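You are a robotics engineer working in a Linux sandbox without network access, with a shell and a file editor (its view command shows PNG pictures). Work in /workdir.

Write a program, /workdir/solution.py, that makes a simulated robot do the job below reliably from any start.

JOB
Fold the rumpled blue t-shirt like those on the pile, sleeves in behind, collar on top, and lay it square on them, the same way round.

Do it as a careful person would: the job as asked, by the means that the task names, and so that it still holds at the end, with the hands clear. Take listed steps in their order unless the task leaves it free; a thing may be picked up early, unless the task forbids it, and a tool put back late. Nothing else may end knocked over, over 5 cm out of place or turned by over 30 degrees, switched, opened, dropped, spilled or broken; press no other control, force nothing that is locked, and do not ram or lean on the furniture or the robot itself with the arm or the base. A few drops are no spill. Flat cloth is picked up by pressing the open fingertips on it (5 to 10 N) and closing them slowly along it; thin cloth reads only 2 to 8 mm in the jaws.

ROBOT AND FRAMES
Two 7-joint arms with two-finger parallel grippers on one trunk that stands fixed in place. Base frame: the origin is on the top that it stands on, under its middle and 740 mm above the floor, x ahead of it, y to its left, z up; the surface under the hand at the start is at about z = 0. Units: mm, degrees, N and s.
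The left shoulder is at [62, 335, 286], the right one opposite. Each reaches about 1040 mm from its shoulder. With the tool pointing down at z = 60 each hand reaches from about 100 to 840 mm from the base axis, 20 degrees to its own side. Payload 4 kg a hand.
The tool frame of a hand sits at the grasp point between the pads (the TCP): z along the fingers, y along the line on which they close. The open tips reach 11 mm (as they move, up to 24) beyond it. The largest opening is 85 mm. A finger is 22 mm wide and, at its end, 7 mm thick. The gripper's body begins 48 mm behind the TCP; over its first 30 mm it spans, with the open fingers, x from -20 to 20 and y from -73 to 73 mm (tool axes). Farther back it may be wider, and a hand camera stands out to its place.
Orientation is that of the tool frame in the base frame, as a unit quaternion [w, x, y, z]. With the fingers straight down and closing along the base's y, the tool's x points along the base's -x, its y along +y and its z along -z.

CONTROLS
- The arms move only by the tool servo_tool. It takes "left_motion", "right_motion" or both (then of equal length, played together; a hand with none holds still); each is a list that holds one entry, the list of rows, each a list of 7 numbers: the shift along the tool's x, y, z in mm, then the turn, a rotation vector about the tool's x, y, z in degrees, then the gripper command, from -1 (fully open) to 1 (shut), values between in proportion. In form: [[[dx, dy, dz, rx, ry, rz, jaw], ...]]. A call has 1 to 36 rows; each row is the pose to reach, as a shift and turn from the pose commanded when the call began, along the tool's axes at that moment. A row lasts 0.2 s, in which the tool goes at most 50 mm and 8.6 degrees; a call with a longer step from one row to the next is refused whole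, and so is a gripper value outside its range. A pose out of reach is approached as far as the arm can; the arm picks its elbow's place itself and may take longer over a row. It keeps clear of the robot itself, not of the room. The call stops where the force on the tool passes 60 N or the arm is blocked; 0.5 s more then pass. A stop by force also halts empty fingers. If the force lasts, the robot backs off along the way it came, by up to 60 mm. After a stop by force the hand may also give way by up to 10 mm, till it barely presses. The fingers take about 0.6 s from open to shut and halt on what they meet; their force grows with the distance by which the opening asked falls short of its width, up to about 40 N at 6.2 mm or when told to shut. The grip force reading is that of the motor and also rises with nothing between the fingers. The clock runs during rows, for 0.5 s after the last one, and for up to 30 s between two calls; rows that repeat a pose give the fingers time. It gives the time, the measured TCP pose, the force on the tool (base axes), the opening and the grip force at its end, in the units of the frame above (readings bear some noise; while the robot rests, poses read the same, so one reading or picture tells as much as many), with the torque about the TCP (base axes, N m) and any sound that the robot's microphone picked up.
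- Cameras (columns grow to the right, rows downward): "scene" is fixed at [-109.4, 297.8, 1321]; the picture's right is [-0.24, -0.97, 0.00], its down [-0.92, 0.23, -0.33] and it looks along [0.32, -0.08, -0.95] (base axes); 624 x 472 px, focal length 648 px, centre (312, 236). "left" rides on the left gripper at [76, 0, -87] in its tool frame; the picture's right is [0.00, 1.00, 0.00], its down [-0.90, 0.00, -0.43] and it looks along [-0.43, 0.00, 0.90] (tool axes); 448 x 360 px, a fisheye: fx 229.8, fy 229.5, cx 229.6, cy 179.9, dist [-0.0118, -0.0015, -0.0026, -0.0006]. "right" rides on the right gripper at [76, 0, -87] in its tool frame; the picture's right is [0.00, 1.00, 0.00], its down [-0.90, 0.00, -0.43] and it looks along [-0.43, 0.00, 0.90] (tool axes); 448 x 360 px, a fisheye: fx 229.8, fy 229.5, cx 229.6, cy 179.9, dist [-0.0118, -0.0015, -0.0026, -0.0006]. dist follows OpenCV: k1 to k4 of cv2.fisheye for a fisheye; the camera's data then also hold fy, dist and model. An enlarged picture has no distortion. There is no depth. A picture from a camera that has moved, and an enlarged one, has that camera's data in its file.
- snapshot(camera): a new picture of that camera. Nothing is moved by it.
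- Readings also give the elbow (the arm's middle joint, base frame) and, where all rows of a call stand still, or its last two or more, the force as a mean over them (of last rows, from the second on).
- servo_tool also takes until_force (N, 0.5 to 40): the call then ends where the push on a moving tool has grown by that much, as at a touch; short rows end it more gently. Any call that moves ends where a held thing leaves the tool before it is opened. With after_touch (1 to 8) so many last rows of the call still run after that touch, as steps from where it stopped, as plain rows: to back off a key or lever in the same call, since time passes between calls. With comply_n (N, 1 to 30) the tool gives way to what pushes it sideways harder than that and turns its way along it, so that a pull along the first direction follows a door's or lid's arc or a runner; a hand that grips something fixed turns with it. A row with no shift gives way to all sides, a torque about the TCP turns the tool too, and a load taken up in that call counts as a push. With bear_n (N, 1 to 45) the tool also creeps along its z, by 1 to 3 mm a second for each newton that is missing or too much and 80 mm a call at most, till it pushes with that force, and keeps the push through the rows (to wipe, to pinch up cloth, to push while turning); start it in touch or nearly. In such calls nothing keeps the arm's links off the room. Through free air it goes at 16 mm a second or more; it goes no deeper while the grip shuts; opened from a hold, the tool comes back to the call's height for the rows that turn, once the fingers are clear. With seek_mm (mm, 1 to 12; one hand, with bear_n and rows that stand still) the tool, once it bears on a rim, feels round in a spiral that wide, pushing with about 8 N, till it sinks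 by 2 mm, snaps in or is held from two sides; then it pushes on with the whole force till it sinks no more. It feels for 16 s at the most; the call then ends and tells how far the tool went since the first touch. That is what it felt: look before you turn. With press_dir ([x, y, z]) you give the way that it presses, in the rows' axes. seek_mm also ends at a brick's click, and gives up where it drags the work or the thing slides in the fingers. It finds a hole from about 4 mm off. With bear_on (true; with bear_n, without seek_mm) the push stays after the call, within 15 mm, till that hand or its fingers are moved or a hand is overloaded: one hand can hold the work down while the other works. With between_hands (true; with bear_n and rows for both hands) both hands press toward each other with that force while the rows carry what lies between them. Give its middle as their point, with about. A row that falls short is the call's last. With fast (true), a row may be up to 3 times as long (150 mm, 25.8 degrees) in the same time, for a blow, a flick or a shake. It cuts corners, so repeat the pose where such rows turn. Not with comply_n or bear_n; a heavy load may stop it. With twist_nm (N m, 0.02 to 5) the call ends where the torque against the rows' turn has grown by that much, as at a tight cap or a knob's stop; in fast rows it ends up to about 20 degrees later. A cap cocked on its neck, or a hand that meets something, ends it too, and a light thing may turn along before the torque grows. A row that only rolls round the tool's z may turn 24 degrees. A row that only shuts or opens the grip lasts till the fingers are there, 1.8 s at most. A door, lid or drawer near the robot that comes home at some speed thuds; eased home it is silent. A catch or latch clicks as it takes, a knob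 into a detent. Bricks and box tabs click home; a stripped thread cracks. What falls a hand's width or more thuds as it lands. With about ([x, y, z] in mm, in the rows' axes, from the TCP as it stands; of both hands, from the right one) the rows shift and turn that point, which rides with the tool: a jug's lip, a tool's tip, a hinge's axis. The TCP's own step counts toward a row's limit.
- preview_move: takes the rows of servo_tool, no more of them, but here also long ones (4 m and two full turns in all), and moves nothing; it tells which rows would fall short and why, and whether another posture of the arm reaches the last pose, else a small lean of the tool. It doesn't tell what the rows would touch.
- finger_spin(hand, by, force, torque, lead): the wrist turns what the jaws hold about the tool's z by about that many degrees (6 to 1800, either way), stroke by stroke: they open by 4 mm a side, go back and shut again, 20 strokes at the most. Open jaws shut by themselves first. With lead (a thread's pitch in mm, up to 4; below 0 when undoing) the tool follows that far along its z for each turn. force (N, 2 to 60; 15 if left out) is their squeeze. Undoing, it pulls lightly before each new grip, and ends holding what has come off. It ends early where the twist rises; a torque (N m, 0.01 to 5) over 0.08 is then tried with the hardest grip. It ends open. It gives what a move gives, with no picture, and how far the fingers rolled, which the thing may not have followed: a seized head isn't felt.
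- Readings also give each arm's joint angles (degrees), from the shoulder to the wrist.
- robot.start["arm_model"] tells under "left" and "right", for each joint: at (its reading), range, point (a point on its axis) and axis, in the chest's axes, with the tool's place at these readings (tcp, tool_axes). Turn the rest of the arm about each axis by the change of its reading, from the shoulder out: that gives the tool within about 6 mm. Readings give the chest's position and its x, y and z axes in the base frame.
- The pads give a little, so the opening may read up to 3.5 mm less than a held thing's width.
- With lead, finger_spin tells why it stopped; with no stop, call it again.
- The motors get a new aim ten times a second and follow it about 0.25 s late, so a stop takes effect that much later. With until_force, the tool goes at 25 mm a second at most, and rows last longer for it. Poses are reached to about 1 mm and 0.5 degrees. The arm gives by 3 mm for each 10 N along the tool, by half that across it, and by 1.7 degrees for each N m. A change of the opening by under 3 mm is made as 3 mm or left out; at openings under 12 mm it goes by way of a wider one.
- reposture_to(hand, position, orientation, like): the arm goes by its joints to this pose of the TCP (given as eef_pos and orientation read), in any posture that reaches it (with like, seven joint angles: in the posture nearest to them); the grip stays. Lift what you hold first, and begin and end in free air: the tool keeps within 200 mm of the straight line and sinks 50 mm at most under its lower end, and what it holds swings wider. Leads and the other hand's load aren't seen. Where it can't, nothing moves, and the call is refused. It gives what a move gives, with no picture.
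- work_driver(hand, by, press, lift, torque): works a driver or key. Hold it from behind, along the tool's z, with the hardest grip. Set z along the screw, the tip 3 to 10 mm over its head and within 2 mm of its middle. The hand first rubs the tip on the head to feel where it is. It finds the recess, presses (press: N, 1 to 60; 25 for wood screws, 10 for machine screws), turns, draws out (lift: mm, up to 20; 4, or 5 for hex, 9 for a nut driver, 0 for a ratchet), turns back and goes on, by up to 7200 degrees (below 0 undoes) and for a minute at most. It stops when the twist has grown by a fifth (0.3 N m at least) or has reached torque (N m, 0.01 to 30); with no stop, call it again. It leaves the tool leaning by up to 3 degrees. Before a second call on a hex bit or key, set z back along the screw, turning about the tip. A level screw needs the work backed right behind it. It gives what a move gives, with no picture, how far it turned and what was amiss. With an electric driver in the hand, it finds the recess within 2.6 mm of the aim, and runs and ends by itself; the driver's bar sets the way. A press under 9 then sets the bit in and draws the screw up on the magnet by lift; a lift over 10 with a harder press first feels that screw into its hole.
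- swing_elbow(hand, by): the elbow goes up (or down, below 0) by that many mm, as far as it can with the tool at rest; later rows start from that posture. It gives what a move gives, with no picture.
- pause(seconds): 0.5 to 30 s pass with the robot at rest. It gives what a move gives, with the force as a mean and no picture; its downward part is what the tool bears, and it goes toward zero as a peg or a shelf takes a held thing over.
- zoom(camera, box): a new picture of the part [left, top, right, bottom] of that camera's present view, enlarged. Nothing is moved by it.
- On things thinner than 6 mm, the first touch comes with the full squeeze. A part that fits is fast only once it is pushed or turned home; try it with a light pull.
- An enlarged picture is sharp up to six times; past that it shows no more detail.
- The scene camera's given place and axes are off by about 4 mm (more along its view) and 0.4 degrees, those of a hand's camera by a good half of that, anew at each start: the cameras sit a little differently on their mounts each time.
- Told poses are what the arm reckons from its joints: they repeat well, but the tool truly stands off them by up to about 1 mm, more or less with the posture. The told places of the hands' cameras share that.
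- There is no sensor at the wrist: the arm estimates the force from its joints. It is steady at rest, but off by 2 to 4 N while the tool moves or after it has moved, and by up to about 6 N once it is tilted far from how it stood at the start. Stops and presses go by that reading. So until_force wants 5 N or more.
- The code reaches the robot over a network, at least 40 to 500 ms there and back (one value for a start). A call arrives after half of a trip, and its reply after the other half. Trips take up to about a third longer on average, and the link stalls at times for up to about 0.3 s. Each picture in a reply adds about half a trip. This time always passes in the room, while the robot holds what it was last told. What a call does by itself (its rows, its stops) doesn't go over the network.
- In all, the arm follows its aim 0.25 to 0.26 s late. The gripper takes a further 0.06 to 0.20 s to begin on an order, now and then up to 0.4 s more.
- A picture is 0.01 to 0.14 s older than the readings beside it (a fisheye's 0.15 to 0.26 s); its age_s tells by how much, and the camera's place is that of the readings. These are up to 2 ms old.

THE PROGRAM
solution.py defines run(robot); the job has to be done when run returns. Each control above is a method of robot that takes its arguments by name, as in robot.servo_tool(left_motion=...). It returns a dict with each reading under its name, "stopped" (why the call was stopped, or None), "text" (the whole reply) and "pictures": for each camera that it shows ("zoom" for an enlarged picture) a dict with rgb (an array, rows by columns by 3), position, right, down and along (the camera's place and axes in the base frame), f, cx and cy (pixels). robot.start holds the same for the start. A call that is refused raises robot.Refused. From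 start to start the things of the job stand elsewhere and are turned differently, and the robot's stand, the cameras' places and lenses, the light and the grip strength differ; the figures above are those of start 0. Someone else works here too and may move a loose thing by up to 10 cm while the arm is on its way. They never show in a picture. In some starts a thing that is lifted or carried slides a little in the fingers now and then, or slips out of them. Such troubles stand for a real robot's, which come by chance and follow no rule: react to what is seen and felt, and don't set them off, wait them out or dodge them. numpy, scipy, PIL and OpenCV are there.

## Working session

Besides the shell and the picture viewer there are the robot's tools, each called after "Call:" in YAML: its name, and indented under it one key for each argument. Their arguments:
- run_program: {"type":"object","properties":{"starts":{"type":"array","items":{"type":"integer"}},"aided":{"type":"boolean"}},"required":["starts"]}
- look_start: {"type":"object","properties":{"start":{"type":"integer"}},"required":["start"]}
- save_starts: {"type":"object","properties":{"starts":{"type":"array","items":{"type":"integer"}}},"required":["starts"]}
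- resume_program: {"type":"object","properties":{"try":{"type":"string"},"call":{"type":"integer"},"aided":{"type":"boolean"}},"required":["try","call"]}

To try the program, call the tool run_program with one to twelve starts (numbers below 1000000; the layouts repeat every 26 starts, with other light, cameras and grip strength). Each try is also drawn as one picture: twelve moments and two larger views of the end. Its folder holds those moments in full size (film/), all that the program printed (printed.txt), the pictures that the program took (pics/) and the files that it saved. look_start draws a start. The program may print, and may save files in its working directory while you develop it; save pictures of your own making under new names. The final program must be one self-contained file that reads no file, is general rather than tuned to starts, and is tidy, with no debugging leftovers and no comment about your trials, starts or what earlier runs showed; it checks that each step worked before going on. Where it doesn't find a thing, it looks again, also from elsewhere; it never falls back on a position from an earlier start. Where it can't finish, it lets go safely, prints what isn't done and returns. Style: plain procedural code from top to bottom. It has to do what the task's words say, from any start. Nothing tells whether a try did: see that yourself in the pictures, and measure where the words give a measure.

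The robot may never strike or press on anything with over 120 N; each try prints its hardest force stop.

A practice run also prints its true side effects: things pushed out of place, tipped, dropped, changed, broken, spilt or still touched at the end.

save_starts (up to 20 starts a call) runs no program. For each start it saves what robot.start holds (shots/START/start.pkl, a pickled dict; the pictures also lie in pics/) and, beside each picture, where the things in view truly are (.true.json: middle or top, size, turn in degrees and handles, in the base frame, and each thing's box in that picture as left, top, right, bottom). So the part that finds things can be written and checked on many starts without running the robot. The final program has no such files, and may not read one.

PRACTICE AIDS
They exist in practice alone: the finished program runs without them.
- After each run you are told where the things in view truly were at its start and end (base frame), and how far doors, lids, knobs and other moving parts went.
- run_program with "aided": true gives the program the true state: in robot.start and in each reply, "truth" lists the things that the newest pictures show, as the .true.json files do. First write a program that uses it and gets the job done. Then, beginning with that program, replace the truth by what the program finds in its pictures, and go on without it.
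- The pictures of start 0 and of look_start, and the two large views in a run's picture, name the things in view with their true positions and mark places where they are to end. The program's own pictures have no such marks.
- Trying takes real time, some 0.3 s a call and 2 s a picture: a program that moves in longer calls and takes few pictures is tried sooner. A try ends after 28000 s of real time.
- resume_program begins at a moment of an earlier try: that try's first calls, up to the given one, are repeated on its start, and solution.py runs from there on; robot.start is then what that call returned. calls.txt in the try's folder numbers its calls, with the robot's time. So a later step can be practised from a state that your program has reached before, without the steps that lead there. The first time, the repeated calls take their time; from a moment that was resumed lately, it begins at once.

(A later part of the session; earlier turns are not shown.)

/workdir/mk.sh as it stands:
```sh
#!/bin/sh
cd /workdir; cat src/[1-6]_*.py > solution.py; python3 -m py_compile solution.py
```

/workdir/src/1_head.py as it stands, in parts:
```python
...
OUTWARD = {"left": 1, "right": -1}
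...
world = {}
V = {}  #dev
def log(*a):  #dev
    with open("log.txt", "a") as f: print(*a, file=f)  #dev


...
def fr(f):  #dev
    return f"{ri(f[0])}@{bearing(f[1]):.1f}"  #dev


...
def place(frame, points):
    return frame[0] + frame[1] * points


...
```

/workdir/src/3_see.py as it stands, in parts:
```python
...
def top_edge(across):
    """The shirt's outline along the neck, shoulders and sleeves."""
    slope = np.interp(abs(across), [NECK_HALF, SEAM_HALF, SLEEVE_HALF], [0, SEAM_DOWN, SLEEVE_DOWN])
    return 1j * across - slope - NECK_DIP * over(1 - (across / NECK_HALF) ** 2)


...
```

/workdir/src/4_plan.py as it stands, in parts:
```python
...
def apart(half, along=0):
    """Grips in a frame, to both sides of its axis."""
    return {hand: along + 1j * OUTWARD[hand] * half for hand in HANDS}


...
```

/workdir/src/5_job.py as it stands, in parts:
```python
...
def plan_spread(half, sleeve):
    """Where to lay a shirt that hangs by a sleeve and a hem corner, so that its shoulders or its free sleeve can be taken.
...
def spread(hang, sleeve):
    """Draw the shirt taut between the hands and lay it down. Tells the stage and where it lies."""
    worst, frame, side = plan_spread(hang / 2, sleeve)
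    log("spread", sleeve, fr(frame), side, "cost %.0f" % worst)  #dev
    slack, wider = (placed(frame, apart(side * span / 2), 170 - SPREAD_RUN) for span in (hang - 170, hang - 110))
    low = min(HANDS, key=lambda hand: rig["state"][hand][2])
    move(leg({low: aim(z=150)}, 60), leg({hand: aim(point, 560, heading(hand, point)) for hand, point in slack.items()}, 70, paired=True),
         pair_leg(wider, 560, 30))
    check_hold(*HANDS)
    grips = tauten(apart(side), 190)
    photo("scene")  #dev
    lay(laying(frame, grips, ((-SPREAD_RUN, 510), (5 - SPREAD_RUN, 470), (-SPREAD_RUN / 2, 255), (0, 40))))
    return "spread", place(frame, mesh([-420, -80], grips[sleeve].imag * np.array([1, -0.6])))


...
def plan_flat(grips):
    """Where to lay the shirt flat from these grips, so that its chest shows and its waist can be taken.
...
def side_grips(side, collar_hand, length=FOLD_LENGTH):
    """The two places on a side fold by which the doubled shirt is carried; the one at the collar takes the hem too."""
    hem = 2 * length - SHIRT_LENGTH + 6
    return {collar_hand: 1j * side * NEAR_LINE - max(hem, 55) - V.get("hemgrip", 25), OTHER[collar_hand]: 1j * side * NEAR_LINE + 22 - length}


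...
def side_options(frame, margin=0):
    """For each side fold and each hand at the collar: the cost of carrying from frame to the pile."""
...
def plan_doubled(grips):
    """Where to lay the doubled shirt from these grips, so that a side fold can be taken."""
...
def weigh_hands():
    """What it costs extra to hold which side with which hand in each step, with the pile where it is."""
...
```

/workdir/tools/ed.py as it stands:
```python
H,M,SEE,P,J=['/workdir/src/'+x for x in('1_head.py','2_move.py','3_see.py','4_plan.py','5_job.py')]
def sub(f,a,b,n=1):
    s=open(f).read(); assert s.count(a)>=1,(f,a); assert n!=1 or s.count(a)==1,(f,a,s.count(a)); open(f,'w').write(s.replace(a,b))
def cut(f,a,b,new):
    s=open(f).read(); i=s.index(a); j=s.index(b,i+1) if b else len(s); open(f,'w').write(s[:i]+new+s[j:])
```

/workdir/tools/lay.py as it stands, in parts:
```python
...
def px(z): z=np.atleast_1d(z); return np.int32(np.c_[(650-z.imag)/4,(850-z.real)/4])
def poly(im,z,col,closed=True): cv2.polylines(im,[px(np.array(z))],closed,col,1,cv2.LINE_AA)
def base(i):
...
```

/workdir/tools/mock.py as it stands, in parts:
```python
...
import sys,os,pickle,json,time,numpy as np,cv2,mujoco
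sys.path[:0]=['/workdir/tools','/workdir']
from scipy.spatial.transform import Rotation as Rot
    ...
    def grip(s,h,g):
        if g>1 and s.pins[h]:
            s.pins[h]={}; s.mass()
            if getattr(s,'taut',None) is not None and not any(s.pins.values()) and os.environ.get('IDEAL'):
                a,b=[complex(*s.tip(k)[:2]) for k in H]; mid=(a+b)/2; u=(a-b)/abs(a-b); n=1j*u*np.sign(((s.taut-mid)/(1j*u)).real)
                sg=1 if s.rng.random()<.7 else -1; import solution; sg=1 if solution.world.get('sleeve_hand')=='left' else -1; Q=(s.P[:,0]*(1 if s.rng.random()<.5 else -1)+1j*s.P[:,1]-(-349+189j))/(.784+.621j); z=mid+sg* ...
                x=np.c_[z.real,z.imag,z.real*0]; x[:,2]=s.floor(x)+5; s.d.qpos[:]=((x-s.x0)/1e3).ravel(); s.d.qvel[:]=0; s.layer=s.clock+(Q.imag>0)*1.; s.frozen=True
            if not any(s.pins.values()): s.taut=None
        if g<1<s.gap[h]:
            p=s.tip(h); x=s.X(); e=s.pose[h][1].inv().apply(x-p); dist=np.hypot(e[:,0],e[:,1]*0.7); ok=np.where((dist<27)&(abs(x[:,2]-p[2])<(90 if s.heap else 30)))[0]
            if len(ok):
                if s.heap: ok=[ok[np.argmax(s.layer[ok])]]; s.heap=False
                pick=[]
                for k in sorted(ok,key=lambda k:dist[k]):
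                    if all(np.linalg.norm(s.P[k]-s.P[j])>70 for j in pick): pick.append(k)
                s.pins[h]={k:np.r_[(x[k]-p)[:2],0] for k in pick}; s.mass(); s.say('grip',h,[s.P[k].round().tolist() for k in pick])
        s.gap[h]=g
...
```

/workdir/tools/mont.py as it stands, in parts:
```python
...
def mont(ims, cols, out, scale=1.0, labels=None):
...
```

```bash
cd /workdir; python3 - <<'EOF'
import sys; sys.path[:0]=['/workdir/tools']
from ed import *
sub('tools/mock.py',"sg=1 if solution.world.get('sleeve_hand')=='left' else -1;","sg=1 if solution.V.get('sleeve')=='left' else -1;")
sub(J,'''    log("spread", sleeve, fr(frame), side, "cost %.0f" % worst)  #dev''','''    log("spread", sleeve, fr(frame), side, "cost %.0f" % worst); V["sleeve"] = sleeve  #dev''')
EOF
./mk.sh; cat > tools/plans.py <<'EOF'
import sys,os; sys.path[:0]=['/workdir/tools','/workdir']
from lay import *
import time
os.chdir('/tmp'); open('log.txt','w')
shirt=np.r_[S.top_edge(np.linspace(-204,204,30)),-189+349j,-298+254j,-279+242j,-660+245j,-660-245j,-279-242j,-298-254j,-189-349j]
dbl=np.where(shirt.real<-364,-364+1j*shirt.imag,shirt)
def arrows(im,f,g,a,b,col):
    for h in g: cv2.arrowedLine(im,px(S.place(f,g[h]+a))[0].tolist(),px(S.place(f,g[h]+b))[0].tolist(),(255,0,255) if h=='left' else (0,170,170),1,tipLength=.05)
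ims=[];lab=[]
for i in sys.argv[1:]:
    t=time.time(); im=base(i); S.weigh_hands(); print(i,round(time.time()-t,1),open('log.txt').read().split('\n')[-2])
    for h in S.HANDS:
        im=base(i); c,f,sd=S.plan_spread(380,h)
        sh=np.array([379j,-110+344j,-239+280j,-330+166j,-363+24j,-370-160j,-225-175j,-216-140j,-379j])
        poly(im,S.place(f,sh if sd*S.OUTWARD[h]>0 else sh.conj()),(0,0,255)); arrows(im,f,S.apart(380*sd),-S.SPREAD_RUN,0,0)
        ims.append(im); lab.append(f"{i} {h[0]} {c:.0f}")
    for sg in (1,-1):
        im=base(i); g={'left':-92+218j*sg,'right':-92-218j*sg}; c,f,run=S.plan_flat(g); poly(im,S.place(f,np.maximum(shirt.real,-92-run)+1j*shirt.imag),(0,0,255)); arrows(im,f,g,-run,0,0); ims.append(im); lab.append(f'{c:.0f} r{run}')
        poly(im,S.place(f,np.array([-157+100j,-229+100j,-229-100j,-157-100j])),(0,150,0))
    for sg in (1,-1):
        im=base(i); g={'left':222j*sg,'right':-222j*sg}; f,c=S.plan_doubled(g); poly(im,S.place(f,dbl),(0,0,255)); arrows(im,f,g,70,-324,0); o=S.side_options(f); k=min(o,key=o.get)
        for hh,p in S.side_grips(*k).items():
            for ff in (f,S.world['pile']): cv2.circle(im,px(S.place(ff,p))[0].tolist(),4,(255,0,255) if hh=='left' else (0,170,170),-1)
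        ims.append(im); lab.append(f'{c:.0f} {o[k]:.0f}')
mont(ims,6,'/workdir/view/a.png',0.8,lab)
EOF
OMP_NUM_THREADS=1 python3 tools/plans.py 6 20 1 12 2 0 5
```

```text
6 1.8 weighed {'left': 0, 'right': 226} {(1, 'left'): 0, (1, 'right'): 16300, (-1, 'left'): 263, (-1, 'right'): 18148} {1: 0, -1: 319} {1: 204, -1: 0}
20 1.3 weighed {'left': 0, 'right': 285} {(1, 'left'): 0, (1, 'right'): 16260, (-1, 'left'): 852, (-1, 'right'): 19118} {1: 0, -1: 242} {1: 224, -1: 0}
1 1.3 weighed {'left': 0, 'right': 278} {(1, 'left'): 0, (1, 'right'): 16056, (-1, 'left'): 1272, (-1, 'right'): 20992} {1: 0, -1: 75} {1: 50, -1: 0}
12 1.8 weighed {'left': 0, 'right': 263} {(1, 'left'): 0, (1, 'right'): 14290, (-1, 'left'): 1198, (-1, 'right'): 16553} {1: 0, -1: 227} {1: 0, -1: 2}
2 1.7 weighed {'left': 0, 'right': 16} {(1, 'left'): 86, (1, 'right'): 356, (-1, 'left'): 0, (-1, 'right'): 1322} {1: 46, -1: 0} {1: 49, -1: 0}
0 4.6 weighed {'left': 0, 'right': 40} {(1, 'left'): 0, (1, 'right'): 1214, (-1, 'left'): 287, (-1, 'right'): 1344} {1: 0, -1: 135} {1: 0, -1: 5}
5 3.7 weighed {'left': 0, 'right': 227} {(1, 'left'): 0, (1, 'right'): 1849, (-1, 'left'): 4927, (-1, 'right'): 6614} {1: 0, -1: 296} {1: 36, -1: 0}
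```

View /workdir/view/a.png

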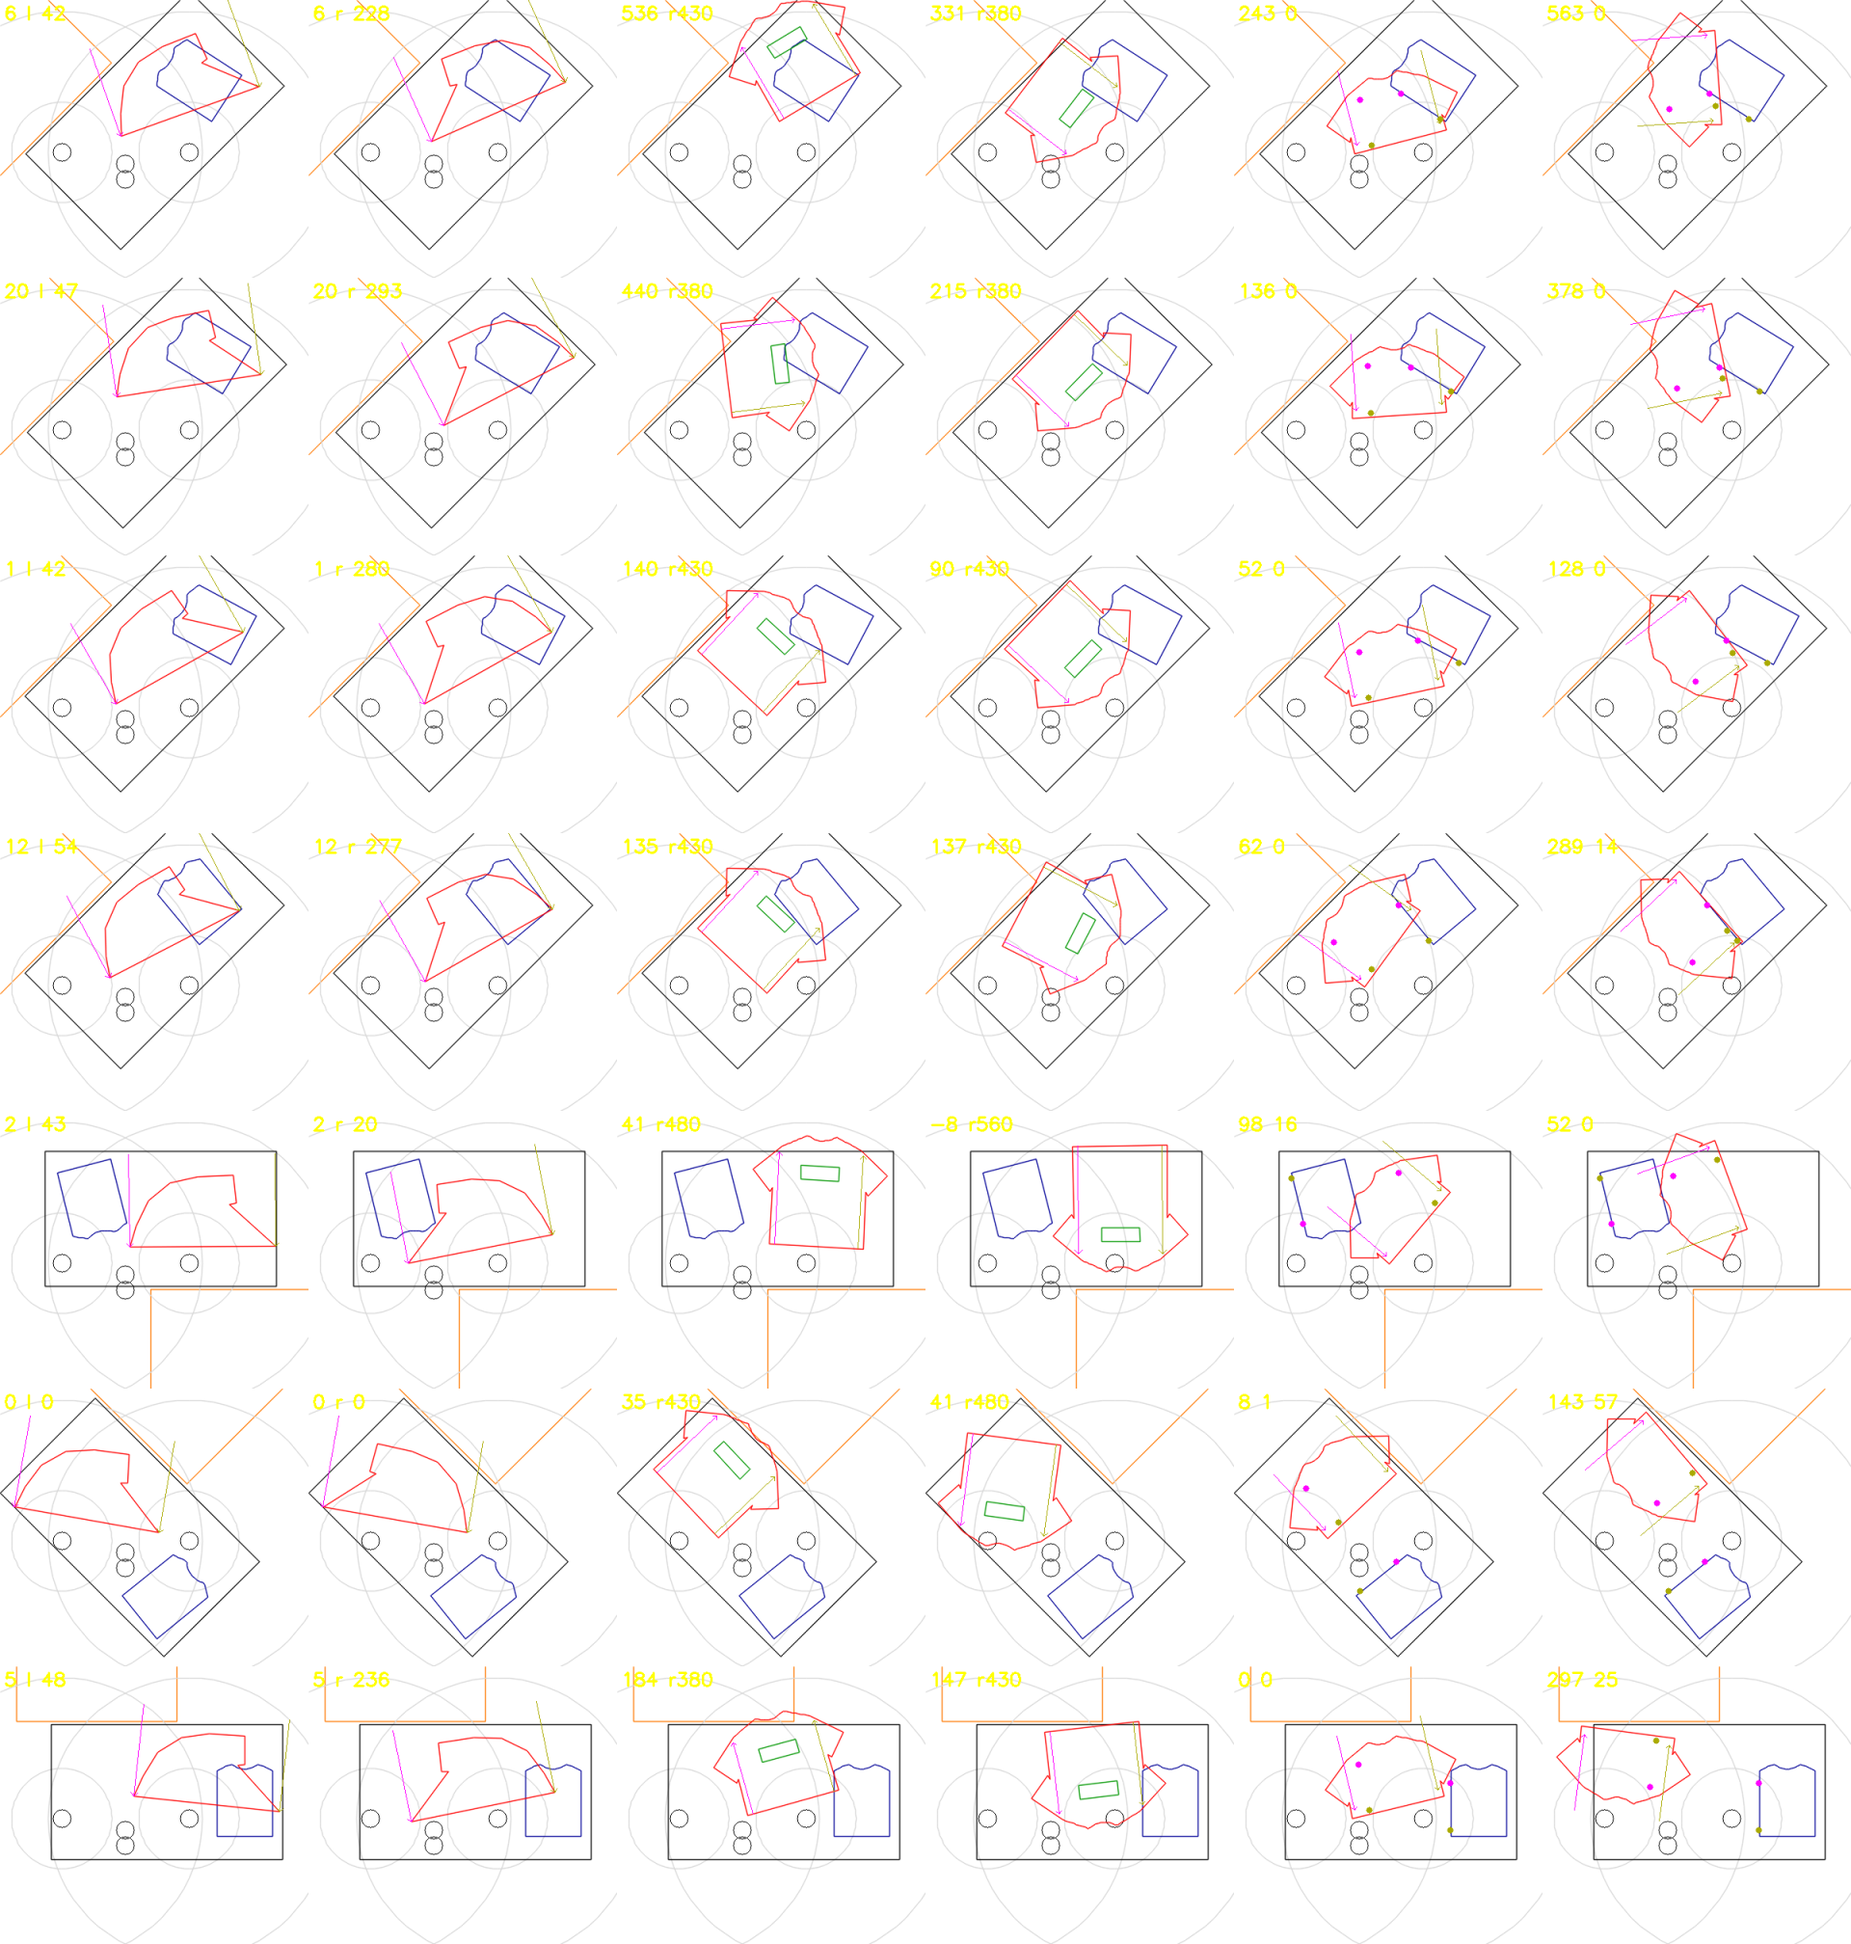

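```bash
cd /workdir; ls; wc -l src/*; cat mk.sh; cat src/1_head*; cat src/2_move*
```

```text
__pycache__
exp
mk.sh
pics
runs
shots
solution.py
src
src_009
src_011
src_016
start0
tools
view
  124 src/1_head.py
  338 src/2_move.py
  310 src/3_see.py
  157 src/4_plan.py
  595 src/5_job.py
    6 src/6_dev.py
 1530 total
#!/bin/sh
cd /workdir; cat src/[1-6]_*.py > solution.py; python3 -m py_compile solution.py
"""Fold a rumpled t-shirt like those on the pile and lay it square on them.

The shirt is shaken out by taking its lowest point from hand to hand, and laid
down so that its shoulders show. Hung from the shoulders, it is laid down
doubled to the length of the pile. Hung from one side fold, it is laid on the
pile so that both sides and sleeves end behind. A look after each step decides
the next one.

Places on the table are complex numbers x + iy, in mm. A frame is a pair
(origin, unit direction). A shirt's frame has its origin between the two neck
points, and its direction points out of the collar.
"""
from itertools import product

import cv2
import numpy as np
from scipy import ndimage, stats
from scipy.spatial.transform import Rotation
import time, traceback  #dev

HANDS = ("left", "right")
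OTHER = {"left": "right", "right": "left"}
OUTWARD = {"left": 1, "right": -1}

# Robot: links, fingertips past the TCP, and the camera mast that leans back between the arms.
SHOULDER_Z, UPPER_ARM, FOREARM, HAND, TIPS = 286, 421, 314, 334, 24
POST, POST_GAP = -50 + 0j, 92
MAST = np.r_[np.linspace([25, 0, 0], [-265, 0, 1100], 23), np.linspace([45, 0, 110], [-110, 0, 110], 4),
             np.linspace([-52, 0, 852], [-160, 0, 852], 3), [[-85, 0, 785]]]
LOOK_Z = 400
OPEN, NARROW, SHUT = 85, 50, 0

# The neighbouring bench: its height over the table, and the distance that hands keep from it.
BENCH_Z, BENCH_GAP = 160, 65

# Garment: its pattern, and its size when folded.
SHIRT_LENGTH, SHIRT_HALF, SLEEVE_HALF = 660, 245, 349
NECK_HALF, NECK_DIP, SEAM_HALF, SEAM_DOWN, SLEEVE_DOWN = 73, 25, 204, 62, 189
SLEEVE_SHAPE = np.array([-80 + 225j, -189 + 349j, -298 + 254j, -278 + 231j])
HEM_SHAPE = np.array([-470 + 245j, -660 + 245j, -660 + 55j])
FOLD_LENGTH, FOLD_HALF, PILE_Z = 364, 142, 39
HEAP_AREA = 75000

# The bands of the print: from and to below the neck, half width, and how much redder and bluer than the cloth.
PRINT_BANDS = (157, 195, 102, 1, 0.6), (202, 208, 101, 0.8, 0), (217, 229, 89, 0.8, 0)
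PRINT_DOWN = 185

# Laying: how far the hands travel, and how far from the middle they take the cloth.
SPREAD_RUN, FLAT_RUN, WIDE_GRIP = 480, 480, 222

# Where folds are aimed, from the neck and from the middle; they roll a little as they are laid.
WAIST_LINE, NEAR_LINE, FAR_LINE = 354, 149, 162

# No new shaking is begun after this many seconds.
TIME_LIMIT = 1200

# The plan view into which pictures are drawn.
CELL, CORNER, CELLS = 2.5, -650 - 950j, 640
PLAN = CORNER + CELL * (np.arange(CELLS)[:, None] + 1j * np.arange(CELLS))

rig = {}
world = {}
V = {}  #dev


def log(*a):  #dev
    with open("log.txt", "a") as f: print(*a, file=f)  #dev


def ri(a):  #dev
    a = np.asarray(a)  #dev
    if np.iscomplexobj(a): a = np.stack([a.real, a.imag], -1)  #dev
    return str(np.round(a).astype(int).tolist()).replace(" ", "")  #dev


def fr(f):  #dev
    return f"{ri(f[0])}@{bearing(f[1]):.1f}"  #dev


def turn(degrees):
    return np.exp(1j * np.radians(degrees))


def bearing(vector):
    return np.degrees(np.angle(vector))


def near(angle, middle, period=360):
    """The equivalent of an angle that lies nearest to middle."""
    return middle + (angle - middle + period / 2) % period - period / 2


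def over(value, limit=0):
    return np.maximum(value - limit, 0)


def place(frame, points):
    return frame[0] + frame[1] * points


def local(frame, points):
    return (points - frame[0]) / frame[1]


def along_line(corners, count=None):
    """Points on a line through corners, CELL apart."""
    run = np.cumsum(abs(np.diff(corners, prepend=corners[0])))
    return np.interp(np.arange(0, run[-1], CELL), run, corners)[:count]


def mesh(along, across):
    return (np.asarray(along)[:, None] + 1j * np.asarray(across)).ravel()


def unit(vector):
    return vector / (abs(vector) + 1e-9)


def inside(box, points):
    """Depth of points in a rectangle, given as (centre frame, half length, half width)."""
    points = local(box[0], points)
    return np.minimum(box[1] - abs(points.real), box[2] - abs(points.imag))


# ------------------------------------------------------------------ moving
# A hand's state is [x, y, z of the shut fingertips, yaw, gap, lean x, lean y].

def aim(point=None, z=np.nan, yaw=np.nan, gap=np.nan, lean=None):
    """A goal for a hand; what is left out stays as it is."""
    point, lean = (complex(np.nan, np.nan) if v is None else v for v in (point, lean))
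    return np.array([point.real, point.imag, z, yaw, gap, lean.real, lean.imag])


def leg(goals, step=45, rows=1, paired=False):
    """One stretch of a move: mm a row, least rows, and whether cloth joins the hands."""
    return goals, step, rows, paired


def both(**goal):
    return {hand: aim(**goal) for hand in HANDS}


def spots(states=None):
    return {hand: complex(*state[:2]) for hand, state in (states or rig["state"]).items()}


def spot(hand):
    return spots()[hand]


def swing(points, goals):
    """How far the line between the hands turns when they go from points to goals."""
    return near(bearing(goals["left"] - goals["right"]), 90) - near(bearing(points["left"] - points["right"]), 90)


def heading(hand, point):
    """Bearing from the arm's base, with the seam of the angle toward the post."""
    return near(bearing(point - rig["base"][hand]), 80 * OUTWARD[hand])


def least_tilt(radius, z):
    """The smallest outward tilt of the tool with which the arm gets there in comfort."""
    tilt = np.radians(np.arange(-35, 95, 0.5))
    out = radius[:, None] - HAND * np.sin(tilt)
    up = z[:, None] + HAND * np.cos(tilt) - SHOULDER_Z
    span = np.hypot(out, up)
    elbow = np.arccos(np.clip((span ** 2 - UPPER_ARM ** 2 - FOREARM ** 2) / (2 * UPPER_ARM * FOREARM), -1, 1))
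    shoulder = np.arctan2(out, up) - np.arctan2(FOREARM * np.sin(elbow), UPPER_ARM + FOREARM * np.cos(elbow))
    wrist = np.degrees(np.pi - tilt - shoulder - elbow)
    cost = over(span, 715) + over(270, span) + 5 * over(wrist, 104) + 1e-3 * abs(tilt)
    return np.degrees(tilt[np.argmin(cost, axis=1)])


def poses(hand, states):
    """TCP positions and orientations for rows of states."""
    out = states[:, 0] + 1j * states[:, 1] - rig["base"][hand]
    lean = least_tilt(abs(out), states[:, 2]) * out / abs(out) + states[:, 5] + 1j * states[:, 6]
    level = np.zeros(len(states))
    rotation = (Rotation.from_rotvec(np.c_[lean.imag, -lean.real, level], degrees=True)
                * Rotation.from_rotvec(np.c_[level, level, states[:, 3]], degrees=True)
                * Rotation.from_rotvec([np.pi, 0, 0]))
    return states[:, :3] - rotation.apply([0, 0, TIPS]), rotation


def measured(hand):
    w, x, y, z = rig["reading"][hand + "_orientation"]
    return np.array(rig["reading"][hand + "_eef_pos"], float), Rotation.from_quat([x, y, z, w])


def resync(hand):
    """Take the hand's state from its reading."""
    position, rotation = rig["sent"][hand] = measured(hand)
    state = rig["state"][hand]
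    state[:3] = position + rotation.apply([0, 0, TIPS])
    x, y, z = rotation.apply([0, 0, 1])
    lean = np.degrees(np.arccos(np.clip(-z, -1, 1))) * turn(bearing(complex(x, y)))
    upright = Rotation.from_rotvec([-lean.imag, lean.real, 0], degrees=True) * rotation
    state[3] = near(bearing(complex(*upright.apply([1, 0, 0])[:2])), state[3])
    out = spot(hand) - rig["base"][hand]
    lean -= least_tilt(np.array([abs(out)]), state[2:3])[0] * out / abs(out)
    state[5:] = lean.real, lean.imag


def keep(reply):
    rig["reading"] = {**rig["reading"], **reply}
    r = rig["reading"]; rig["n"] = rig.get("n", 0) + 1  #dev
    log(" ", rig["n"], "t", r["t"], "real %.0f" % (time.time() - rig["t0"]), r.get("stopped") or "", *[f"{h[0]}{ri(r[h + '_eef_pos'])} f{ri(r[h + '_contact_force'])} o{r[h + '_opening']} J{ri(r[h + '_joint angles'])}" for h in HANDS])  #dev
    return reply


def between(start, end, paired):
    """States on the way, about 10 mm apart: round each arm's base, or round the middle of a pair."""
    shares = np.linspace(0, 1, 6 + int(max(np.linalg.norm(end[hand][:3] - start[hand][:3]) for hand in start) / 10))
    states = {hand: start[hand] + shares[:, None] * (end[hand] - start[hand]) for hand in start}
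    for hand in start:
        if paired:
            centre_a, centre_b = sum(spots(start).values()) / 2, sum(spots(end).values()) / 2
            middle = 90 * OUTWARD[hand]
        else:
            centre_a = centre_b = rig["base"][hand]
            middle = 80 * OUTWARD[hand]
        a, b = spots(start)[hand] - centre_a, spots(end)[hand] - centre_b
        by = near(bearing(b), middle) - near(bearing(a), middle)
        point = centre_a + shares * (centre_b - centre_a) + a * (1 + shares * (abs(b / a) - 1)) * turn(shares * by)
        states[hand][:, 0], states[hand][:, 1] = point.real, point.imag
    return states


def squeeze(points, others, distance):
    """For rows of points: the cost of coming within a distance of other points."""
    gaps = np.linalg.norm(points[:, :, None] - others, axis=-1).min(axis=(1, 2))
    return over(distance, gaps) ** 2 / 15


def posture(hand, states):
    """Points along an arm for rows of states, and the cost of each for the joints and for what stands fixed."""
    positions, rotations = poses(hand, states)
    base, axis = rig["base"][hand], rotations.apply([0, 0, 1])
    wrist = positions - (HAND - TIPS) * axis
    out = wrist[:, 0] + 1j * wrist[:, 1] - base
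    aside = out / unit(states[:, 0] + 1j * states[:, 1] - base)
    line = np.copysign(abs(out), aside.real) + 1j * (wrist[:, 2] - SHOULDER_Z)
    span = abs(line)
    upper = UPPER_ARM * unit(line) * np.exp(1j * np.arccos(np.clip((span ** 2 + UPPER_ARM ** 2 - FOREARM ** 2) / (2 * span * UPPER_ARM), -1, 1)))
    elbow = base + upper.real * unit(out) * np.sign(aside.real)
    elbow = np.c_[elbow.real, elbow.imag, SHOULDER_Z + upper.imag]
    fore = (wrist - elbow) / np.linalg.norm(wrist - elbow, axis=1, keepdims=True)
    points = np.stack([*np.linspace([[base.real, base.imag, SHOULDER_Z]], elbow, 5)[2:], *np.linspace(elbow, wrist, 5)[1:],
                       *np.linspace(wrist, positions - 85 * axis, 4)[1:]], axis=1)
    bend = np.degrees(np.arccos(np.clip((fore * axis).sum(1), -1, 1)))
    roll = rotations.inv().apply(fore) @ [1, 1j, 0]
    cost = 3 * (over(span, 724) + over(265, span)) + 6 * over(bend, 107) + 6 * abs(roll) * over(abs(bearing(roll)), 155)
    cost += over(130, abs(out)) * abs(unit(aside).imag) + 3 * over(100, points[:, -1, 2])
    points = np.concatenate([points, (positions + rotations.apply([55, 0, -87]))[:, None]], axis=1)
    columns = np.concatenate([np.linspace([foot.real, foot.imag, 0], [foot.real, foot.imag, SHOULDER_Z + 110 * (arm != hand)], 7)
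                              for arm, foot in rig["base"].items()])
    by_bench = np.minimum(inside(world["bench"], points @ [1, 1j, 0]), BENCH_Z - points[..., 2]).max(1)
    return points, cost + squeeze(points, MAST, 100) + squeeze(points, columns, 120) + over(by_bench, -65) ** 2 / 5


def steer(states):
    """Lean and turn a pair of hands, step by step, so that the arms keep clear. Tells the worst cost on the way."""
    (left, left_cost), (right, right_cost) = (posture(hand, states[hand]) for hand in HANDS)
    if (left_cost + right_cost + squeeze(left, right[:, None], 130)).max() < 2 and all(abs(way[0, 5:]).max() < 3 for way in states.values()):
        return 0
    nudges = np.zeros((75, 7))
    nudges[:, [3, 5, 6]] = np.stack(np.meshgrid([0, -5, 5], [0, -2, 2, -4, 4], [0, -2, 2, -4, 4]), -1).reshape(-1, 3)
    arms, changes, worst = {"left": left[0], "right": right[0]}, {hand: np.zeros_like(states[hand]) for hand in HANDS}, 0
    for i in range(1, len(left)):
        for hand in HANDS:
            change = changes[hand][i - 1] + nudges
            options = states[hand][i] + change
            points, cost = posture(hand, options)
            cost += squeeze(points, arms[OTHER[hand]], 130)
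            best = np.argmin(cost + 0.3 * np.hypot(options[:, 5], options[:, 6]) + 0.5 * abs(change[:, 3]))
            changes[hand][i], arms[hand], worst = change[best], points[best], max(worst, cost[best])
    for hand in HANDS:
        states[hand][1:] += ndimage.gaussian_filter1d(changes[hand], 1.5, axis=0, mode="nearest")[1:]
    return worst


def rows_of(now, legs):
    """The state of each hand in every row of legs that begin at now, and the worst cost of steering."""
    fast = max(one[1] for one in legs) > 48
    paths, worst = {hand: [] for hand in now}, 0
    for goals, step, rows, paired in legs:
        end = {hand: np.where(np.isnan(goals.get(hand, aim())), now[hand], goals.get(hand, aim())) for hand in now}
        for hand in HANDS * paired:
            end[hand][3] += swing(spots(now), spots(end)) * np.isnan(goals[hand][3])
        states = between(now, end, paired)
        worst = max(worst, steer(states) if paired else 0)
        need = 0
        for hand, way in states.items():
            positions, rotations = poses(hand, way)
            shift = np.maximum(np.linalg.norm(np.diff(way[:, :3], axis=0), axis=1) / step,
                               np.linalg.norm(np.diff(positions, axis=0), axis=1) / (130 if fast else 46))
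            twist = np.degrees((rotations[:-1].inv() * rotations[1:]).magnitude()) / (14 if fast else 7)
            need = np.maximum(np.maximum(need, (rows - 1e-6) / len(shift)), np.maximum(shift, twist))
        total = np.r_[0, np.cumsum(need)]
        at_rows = np.linspace(0, total[-1], int(np.ceil(total[-1])) + 1)[1:]
        for hand, way in states.items():
            paths[hand].extend(np.transpose([np.interp(at_rows, total, column) for column in way.T]))
        now = {hand: way[-1] for hand, way in states.items()}
    return {hand: np.array(path) for hand, path in paths.items()}, worst


def send(paths, options):
    """Play up to 36 states a hand. Tells why the call stopped, if it did."""
    motions, ends = {}, {}
    for hand, states in paths.items():
        positions, rotations = poses(hand, states)
        position, rotation = rig["sent"][hand]
        rows = np.c_[rotation.inv().apply(positions - position),
                     (rotation.inv() * rotations).as_rotvec(degrees=True),
                     np.clip(1 - 2 * states[:, 4] / OPEN, -1, 1)]
        motions[hand + "_motion"] = [rows.tolist()]
        ends[hand] = positions[-1], rotations[-1]
    try:
        stopped = keep(rig["robot"].servo_tool(**motions, **options))["stopped"]
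    except rig["robot"].Refused as refusal:
        log("REFUSED", refusal)  #dev
        keep(rig["robot"].pause(seconds=0.5))
        stopped = str(refusal)
    for hand, (position, rotation) in ends.items():
        rig["state"][hand], rig["sent"][hand] = paths[hand][-1].copy(), (position, rotation)
        true_position, true_rotation = measured(hand)
        miss = np.linalg.norm(true_position - position)
        if stopped or "bear_n" in options or miss > 4 or (true_rotation.inv() * rotation).magnitude() > 0.025:
            if "bear_n" not in options: log("   OFF", hand, ri(true_position - position), round(np.degrees((true_rotation.inv() * rotation).magnitude()), 1), [l[:200] for l in rig["reading"]["text"].split("\n") if "row" in l])  #dev
            resync(hand)
        if stopped:
            opening = rig["reading"][hand + "_opening"]
            rig["state"][hand][4] = SHUT if opening < 18 else opening
        if miss > 60 and not stopped and "bear_n" not in options:
            stopped = "the %s arm fell short" % hand
    return stopped


def move(*legs, **options):
    """Play legs one after another. A stop raises RuntimeError, unless a touch was asked for."""
    paths, worst = rows_of({hand: rig["state"][hand] for hand in HANDS if any(hand in one[0] for one in legs)}, legs)
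    if worst > 5: log("   steered %.0f" % worst, [ri(p[np.argmax(np.hypot(*p[:, 5:].T)), 5:]) for p in paths.values()])  #dev
    if max(one[1] for one in legs) > 48:
        options["fast"] = True
    for first in range(0, max(map(len, paths.values())), 36):
        stopped = send({hand: path[first:first + 36] for hand, path in paths.items()}, options)
        if stopped and "until_force" in options:
            return
        if stopped:
            raise RuntimeError(stopped)


def rest(hand, radius=340):
    """The goal at which an empty hand is out of the way."""
    return aim(rig["base"][hand] + radius * turn(30 * OUTWARD[hand]), LOOK_Z, 30 * OUTWARD[hand], OPEN, 0j)


def unwind(allowed):
    """Bring each arm whose elbow has swivelled more than allowed to rest by its joints, so that it has room to turn again."""
    for attempt, hand in product(range(3), HANDS):
        if abs(rig["reading"][hand + "_joint angles"][2]) < max(allowed, 30 * attempt):
            continue
        if rig["state"][hand][2] < 300:
            move(leg({hand: aim(z=LOOK_Z)}, 60))
        state = rest(hand, 400 + 50 * attempt)
        positions, rotations = poses(hand, state[None])
        x, y, z, w = rotations[0].as_quat().tolist()
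        try:
            keep(rig["robot"].reposture_to(hand=hand, position=positions[0].tolist(), orientation=[w, x, y, z],
                                           like=[-OUTWARD[hand] * float(state[3]), 15, 0, 72, 0, 95, 0]))
        except rig["robot"].Refused as refusal:
            log("REFUSED", refusal)  #dev
            continue
        rig["state"][hand] = state
        resync(hand)


def holds(hand):
    return rig["state"][hand][4] == SHUT and rig["reading"][hand + "_opening"] > 0.5


def check_hold(*hands):
    for hand in hands:
        if not holds(hand):
            raise RuntimeError("the %s hand has lost the shirt" % hand)


def wrist_turn(hand, point, closing, spin):
    """The yaw, from the arm's heading, at which a hand closes along a line and has room for a spin."""
    return near(bearing(1j * closing) - heading(hand, point), -np.clip(spin / 2, -75, 75), 180)


def spin_to(points, goals):
    """How far each wrist turns when a pair of hands goes from points to goals."""
    return {hand: swing(points, goals) - bearing(goals[hand] - base) + bearing(points[hand] - base) for hand, base in rig["base"].items()}


def pinch(points, closings, floor=0, goals=None, gap=NARROW, shifts=None):
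    """Press open fingertips on the cloth at points, and shut them along closings.

    A pair of hands is turned so that it can go on to goals. Near the bench a hand leans away from it.
    """
    above = {}
    for hand, point in points.items():
        yaw = heading(hand, point) + wrist_turn(hand, point, closings[hand], spin_to(points, goals)[hand] if goals else 0)
        lean = np.clip(0.45 * (inside(world["bench"], point) + 135), 0, 24) * (world["bench"][0][1] / turn(yaw)).real * turn(yaw)
        above[hand] = aim(point, 240, yaw, gap, lean)
    move(leg(above, 100), leg({hand: aim(z=floor + 55) for hand in points}, 70),
         leg({hand: aim(z=floor + 16) for hand in points}, 30), leg({hand: aim(z=floor + 3) for hand in points}, 10))
    shifts = shifts or {}
    try:
        move(leg({hand: aim() for hand in points}, rows=2),
             leg({hand: aim(spot(hand) + 0.6 * shifts.get(hand, 0), gap=20) for hand in points}, rows=3),
             leg({hand: aim(spot(hand) + shifts.get(hand, 0), gap=SHUT) for hand in points}), bear_n=7)
    except RuntimeError:
        move(leg({hand: aim(gap=SHUT) for hand in points}))
    check_hold(*points)


def pair_leg(points, z, step=45):
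    """A leg for two hands that cloth joins; they stay above the pile."""
    lowest = {hand: (PILE_Z + 10) * (inside(pile_box(), points[hand]) > -25) for hand in HANDS}
    return leg({hand: aim(points[hand], max(z, lowest[hand])) for hand in HANDS}, step, paired=True)


def spanned(points, span):
    """Two points, moved along their line till they are span apart."""
    middle = sum(points.values()) / 2
    return {hand: middle + unit(point - middle) * span / 2 for hand, point in points.items()}


def gates(points):
    """The places that a pair of hands passes on its way to points, if those are beside the robot or behind it."""
    middle, span = sum(points.values()) / 2, abs(points["left"] - points["right"])
    if abs(middle.imag) > 420:
        passes = [(440 - 380j, 45)] * int(middle.real < 330)
    else:
        passes = [(190 - 110j, 20), (-170 - 170j, -5)] * int(middle.real < 0)
    lines = [centre + span / 2 * turn(way) * np.array([1, -1]) for centre, way in passes]
    return [dict(zip(HANDS, line if middle.imag < 0 else line.conj()[::-1])) for line in lines]


def come_back():
    """Take the hands back through the gates that they have passed."""
    passed = [gate for gate in rig["gates"][::-1] if sum(gate.values()).real > sum(spots().values()).real - 200]
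    if passed:
        z = max(rig["state"]["left"][2], 400)
        move(pair_leg(spots(), z - 100, 60), *[pair_leg(gate, z, 60) for gate in passed])
    rig["gates"] = []


def let_go(hands, gap=36):
    """Open the hands and draw them out of the cloth."""
    move(leg({hand: aim(gap=gap) for hand in hands}, rows=2))
    draw_out(hands)


def draw_out(hands):
    tips = {hand: rig["state"][hand][:3] - rig["sent"][hand][1].apply([0, 0, 55]) for hand in hands}
    move(leg({hand: aim(complex(*tip[:2]), tip[2]) for hand, tip in tips.items()}, 25),
         leg({hand: aim(z=max(tip[2], 200)) for hand, tip in tips.items()}, 50, paired=len(hands) > 1))
```

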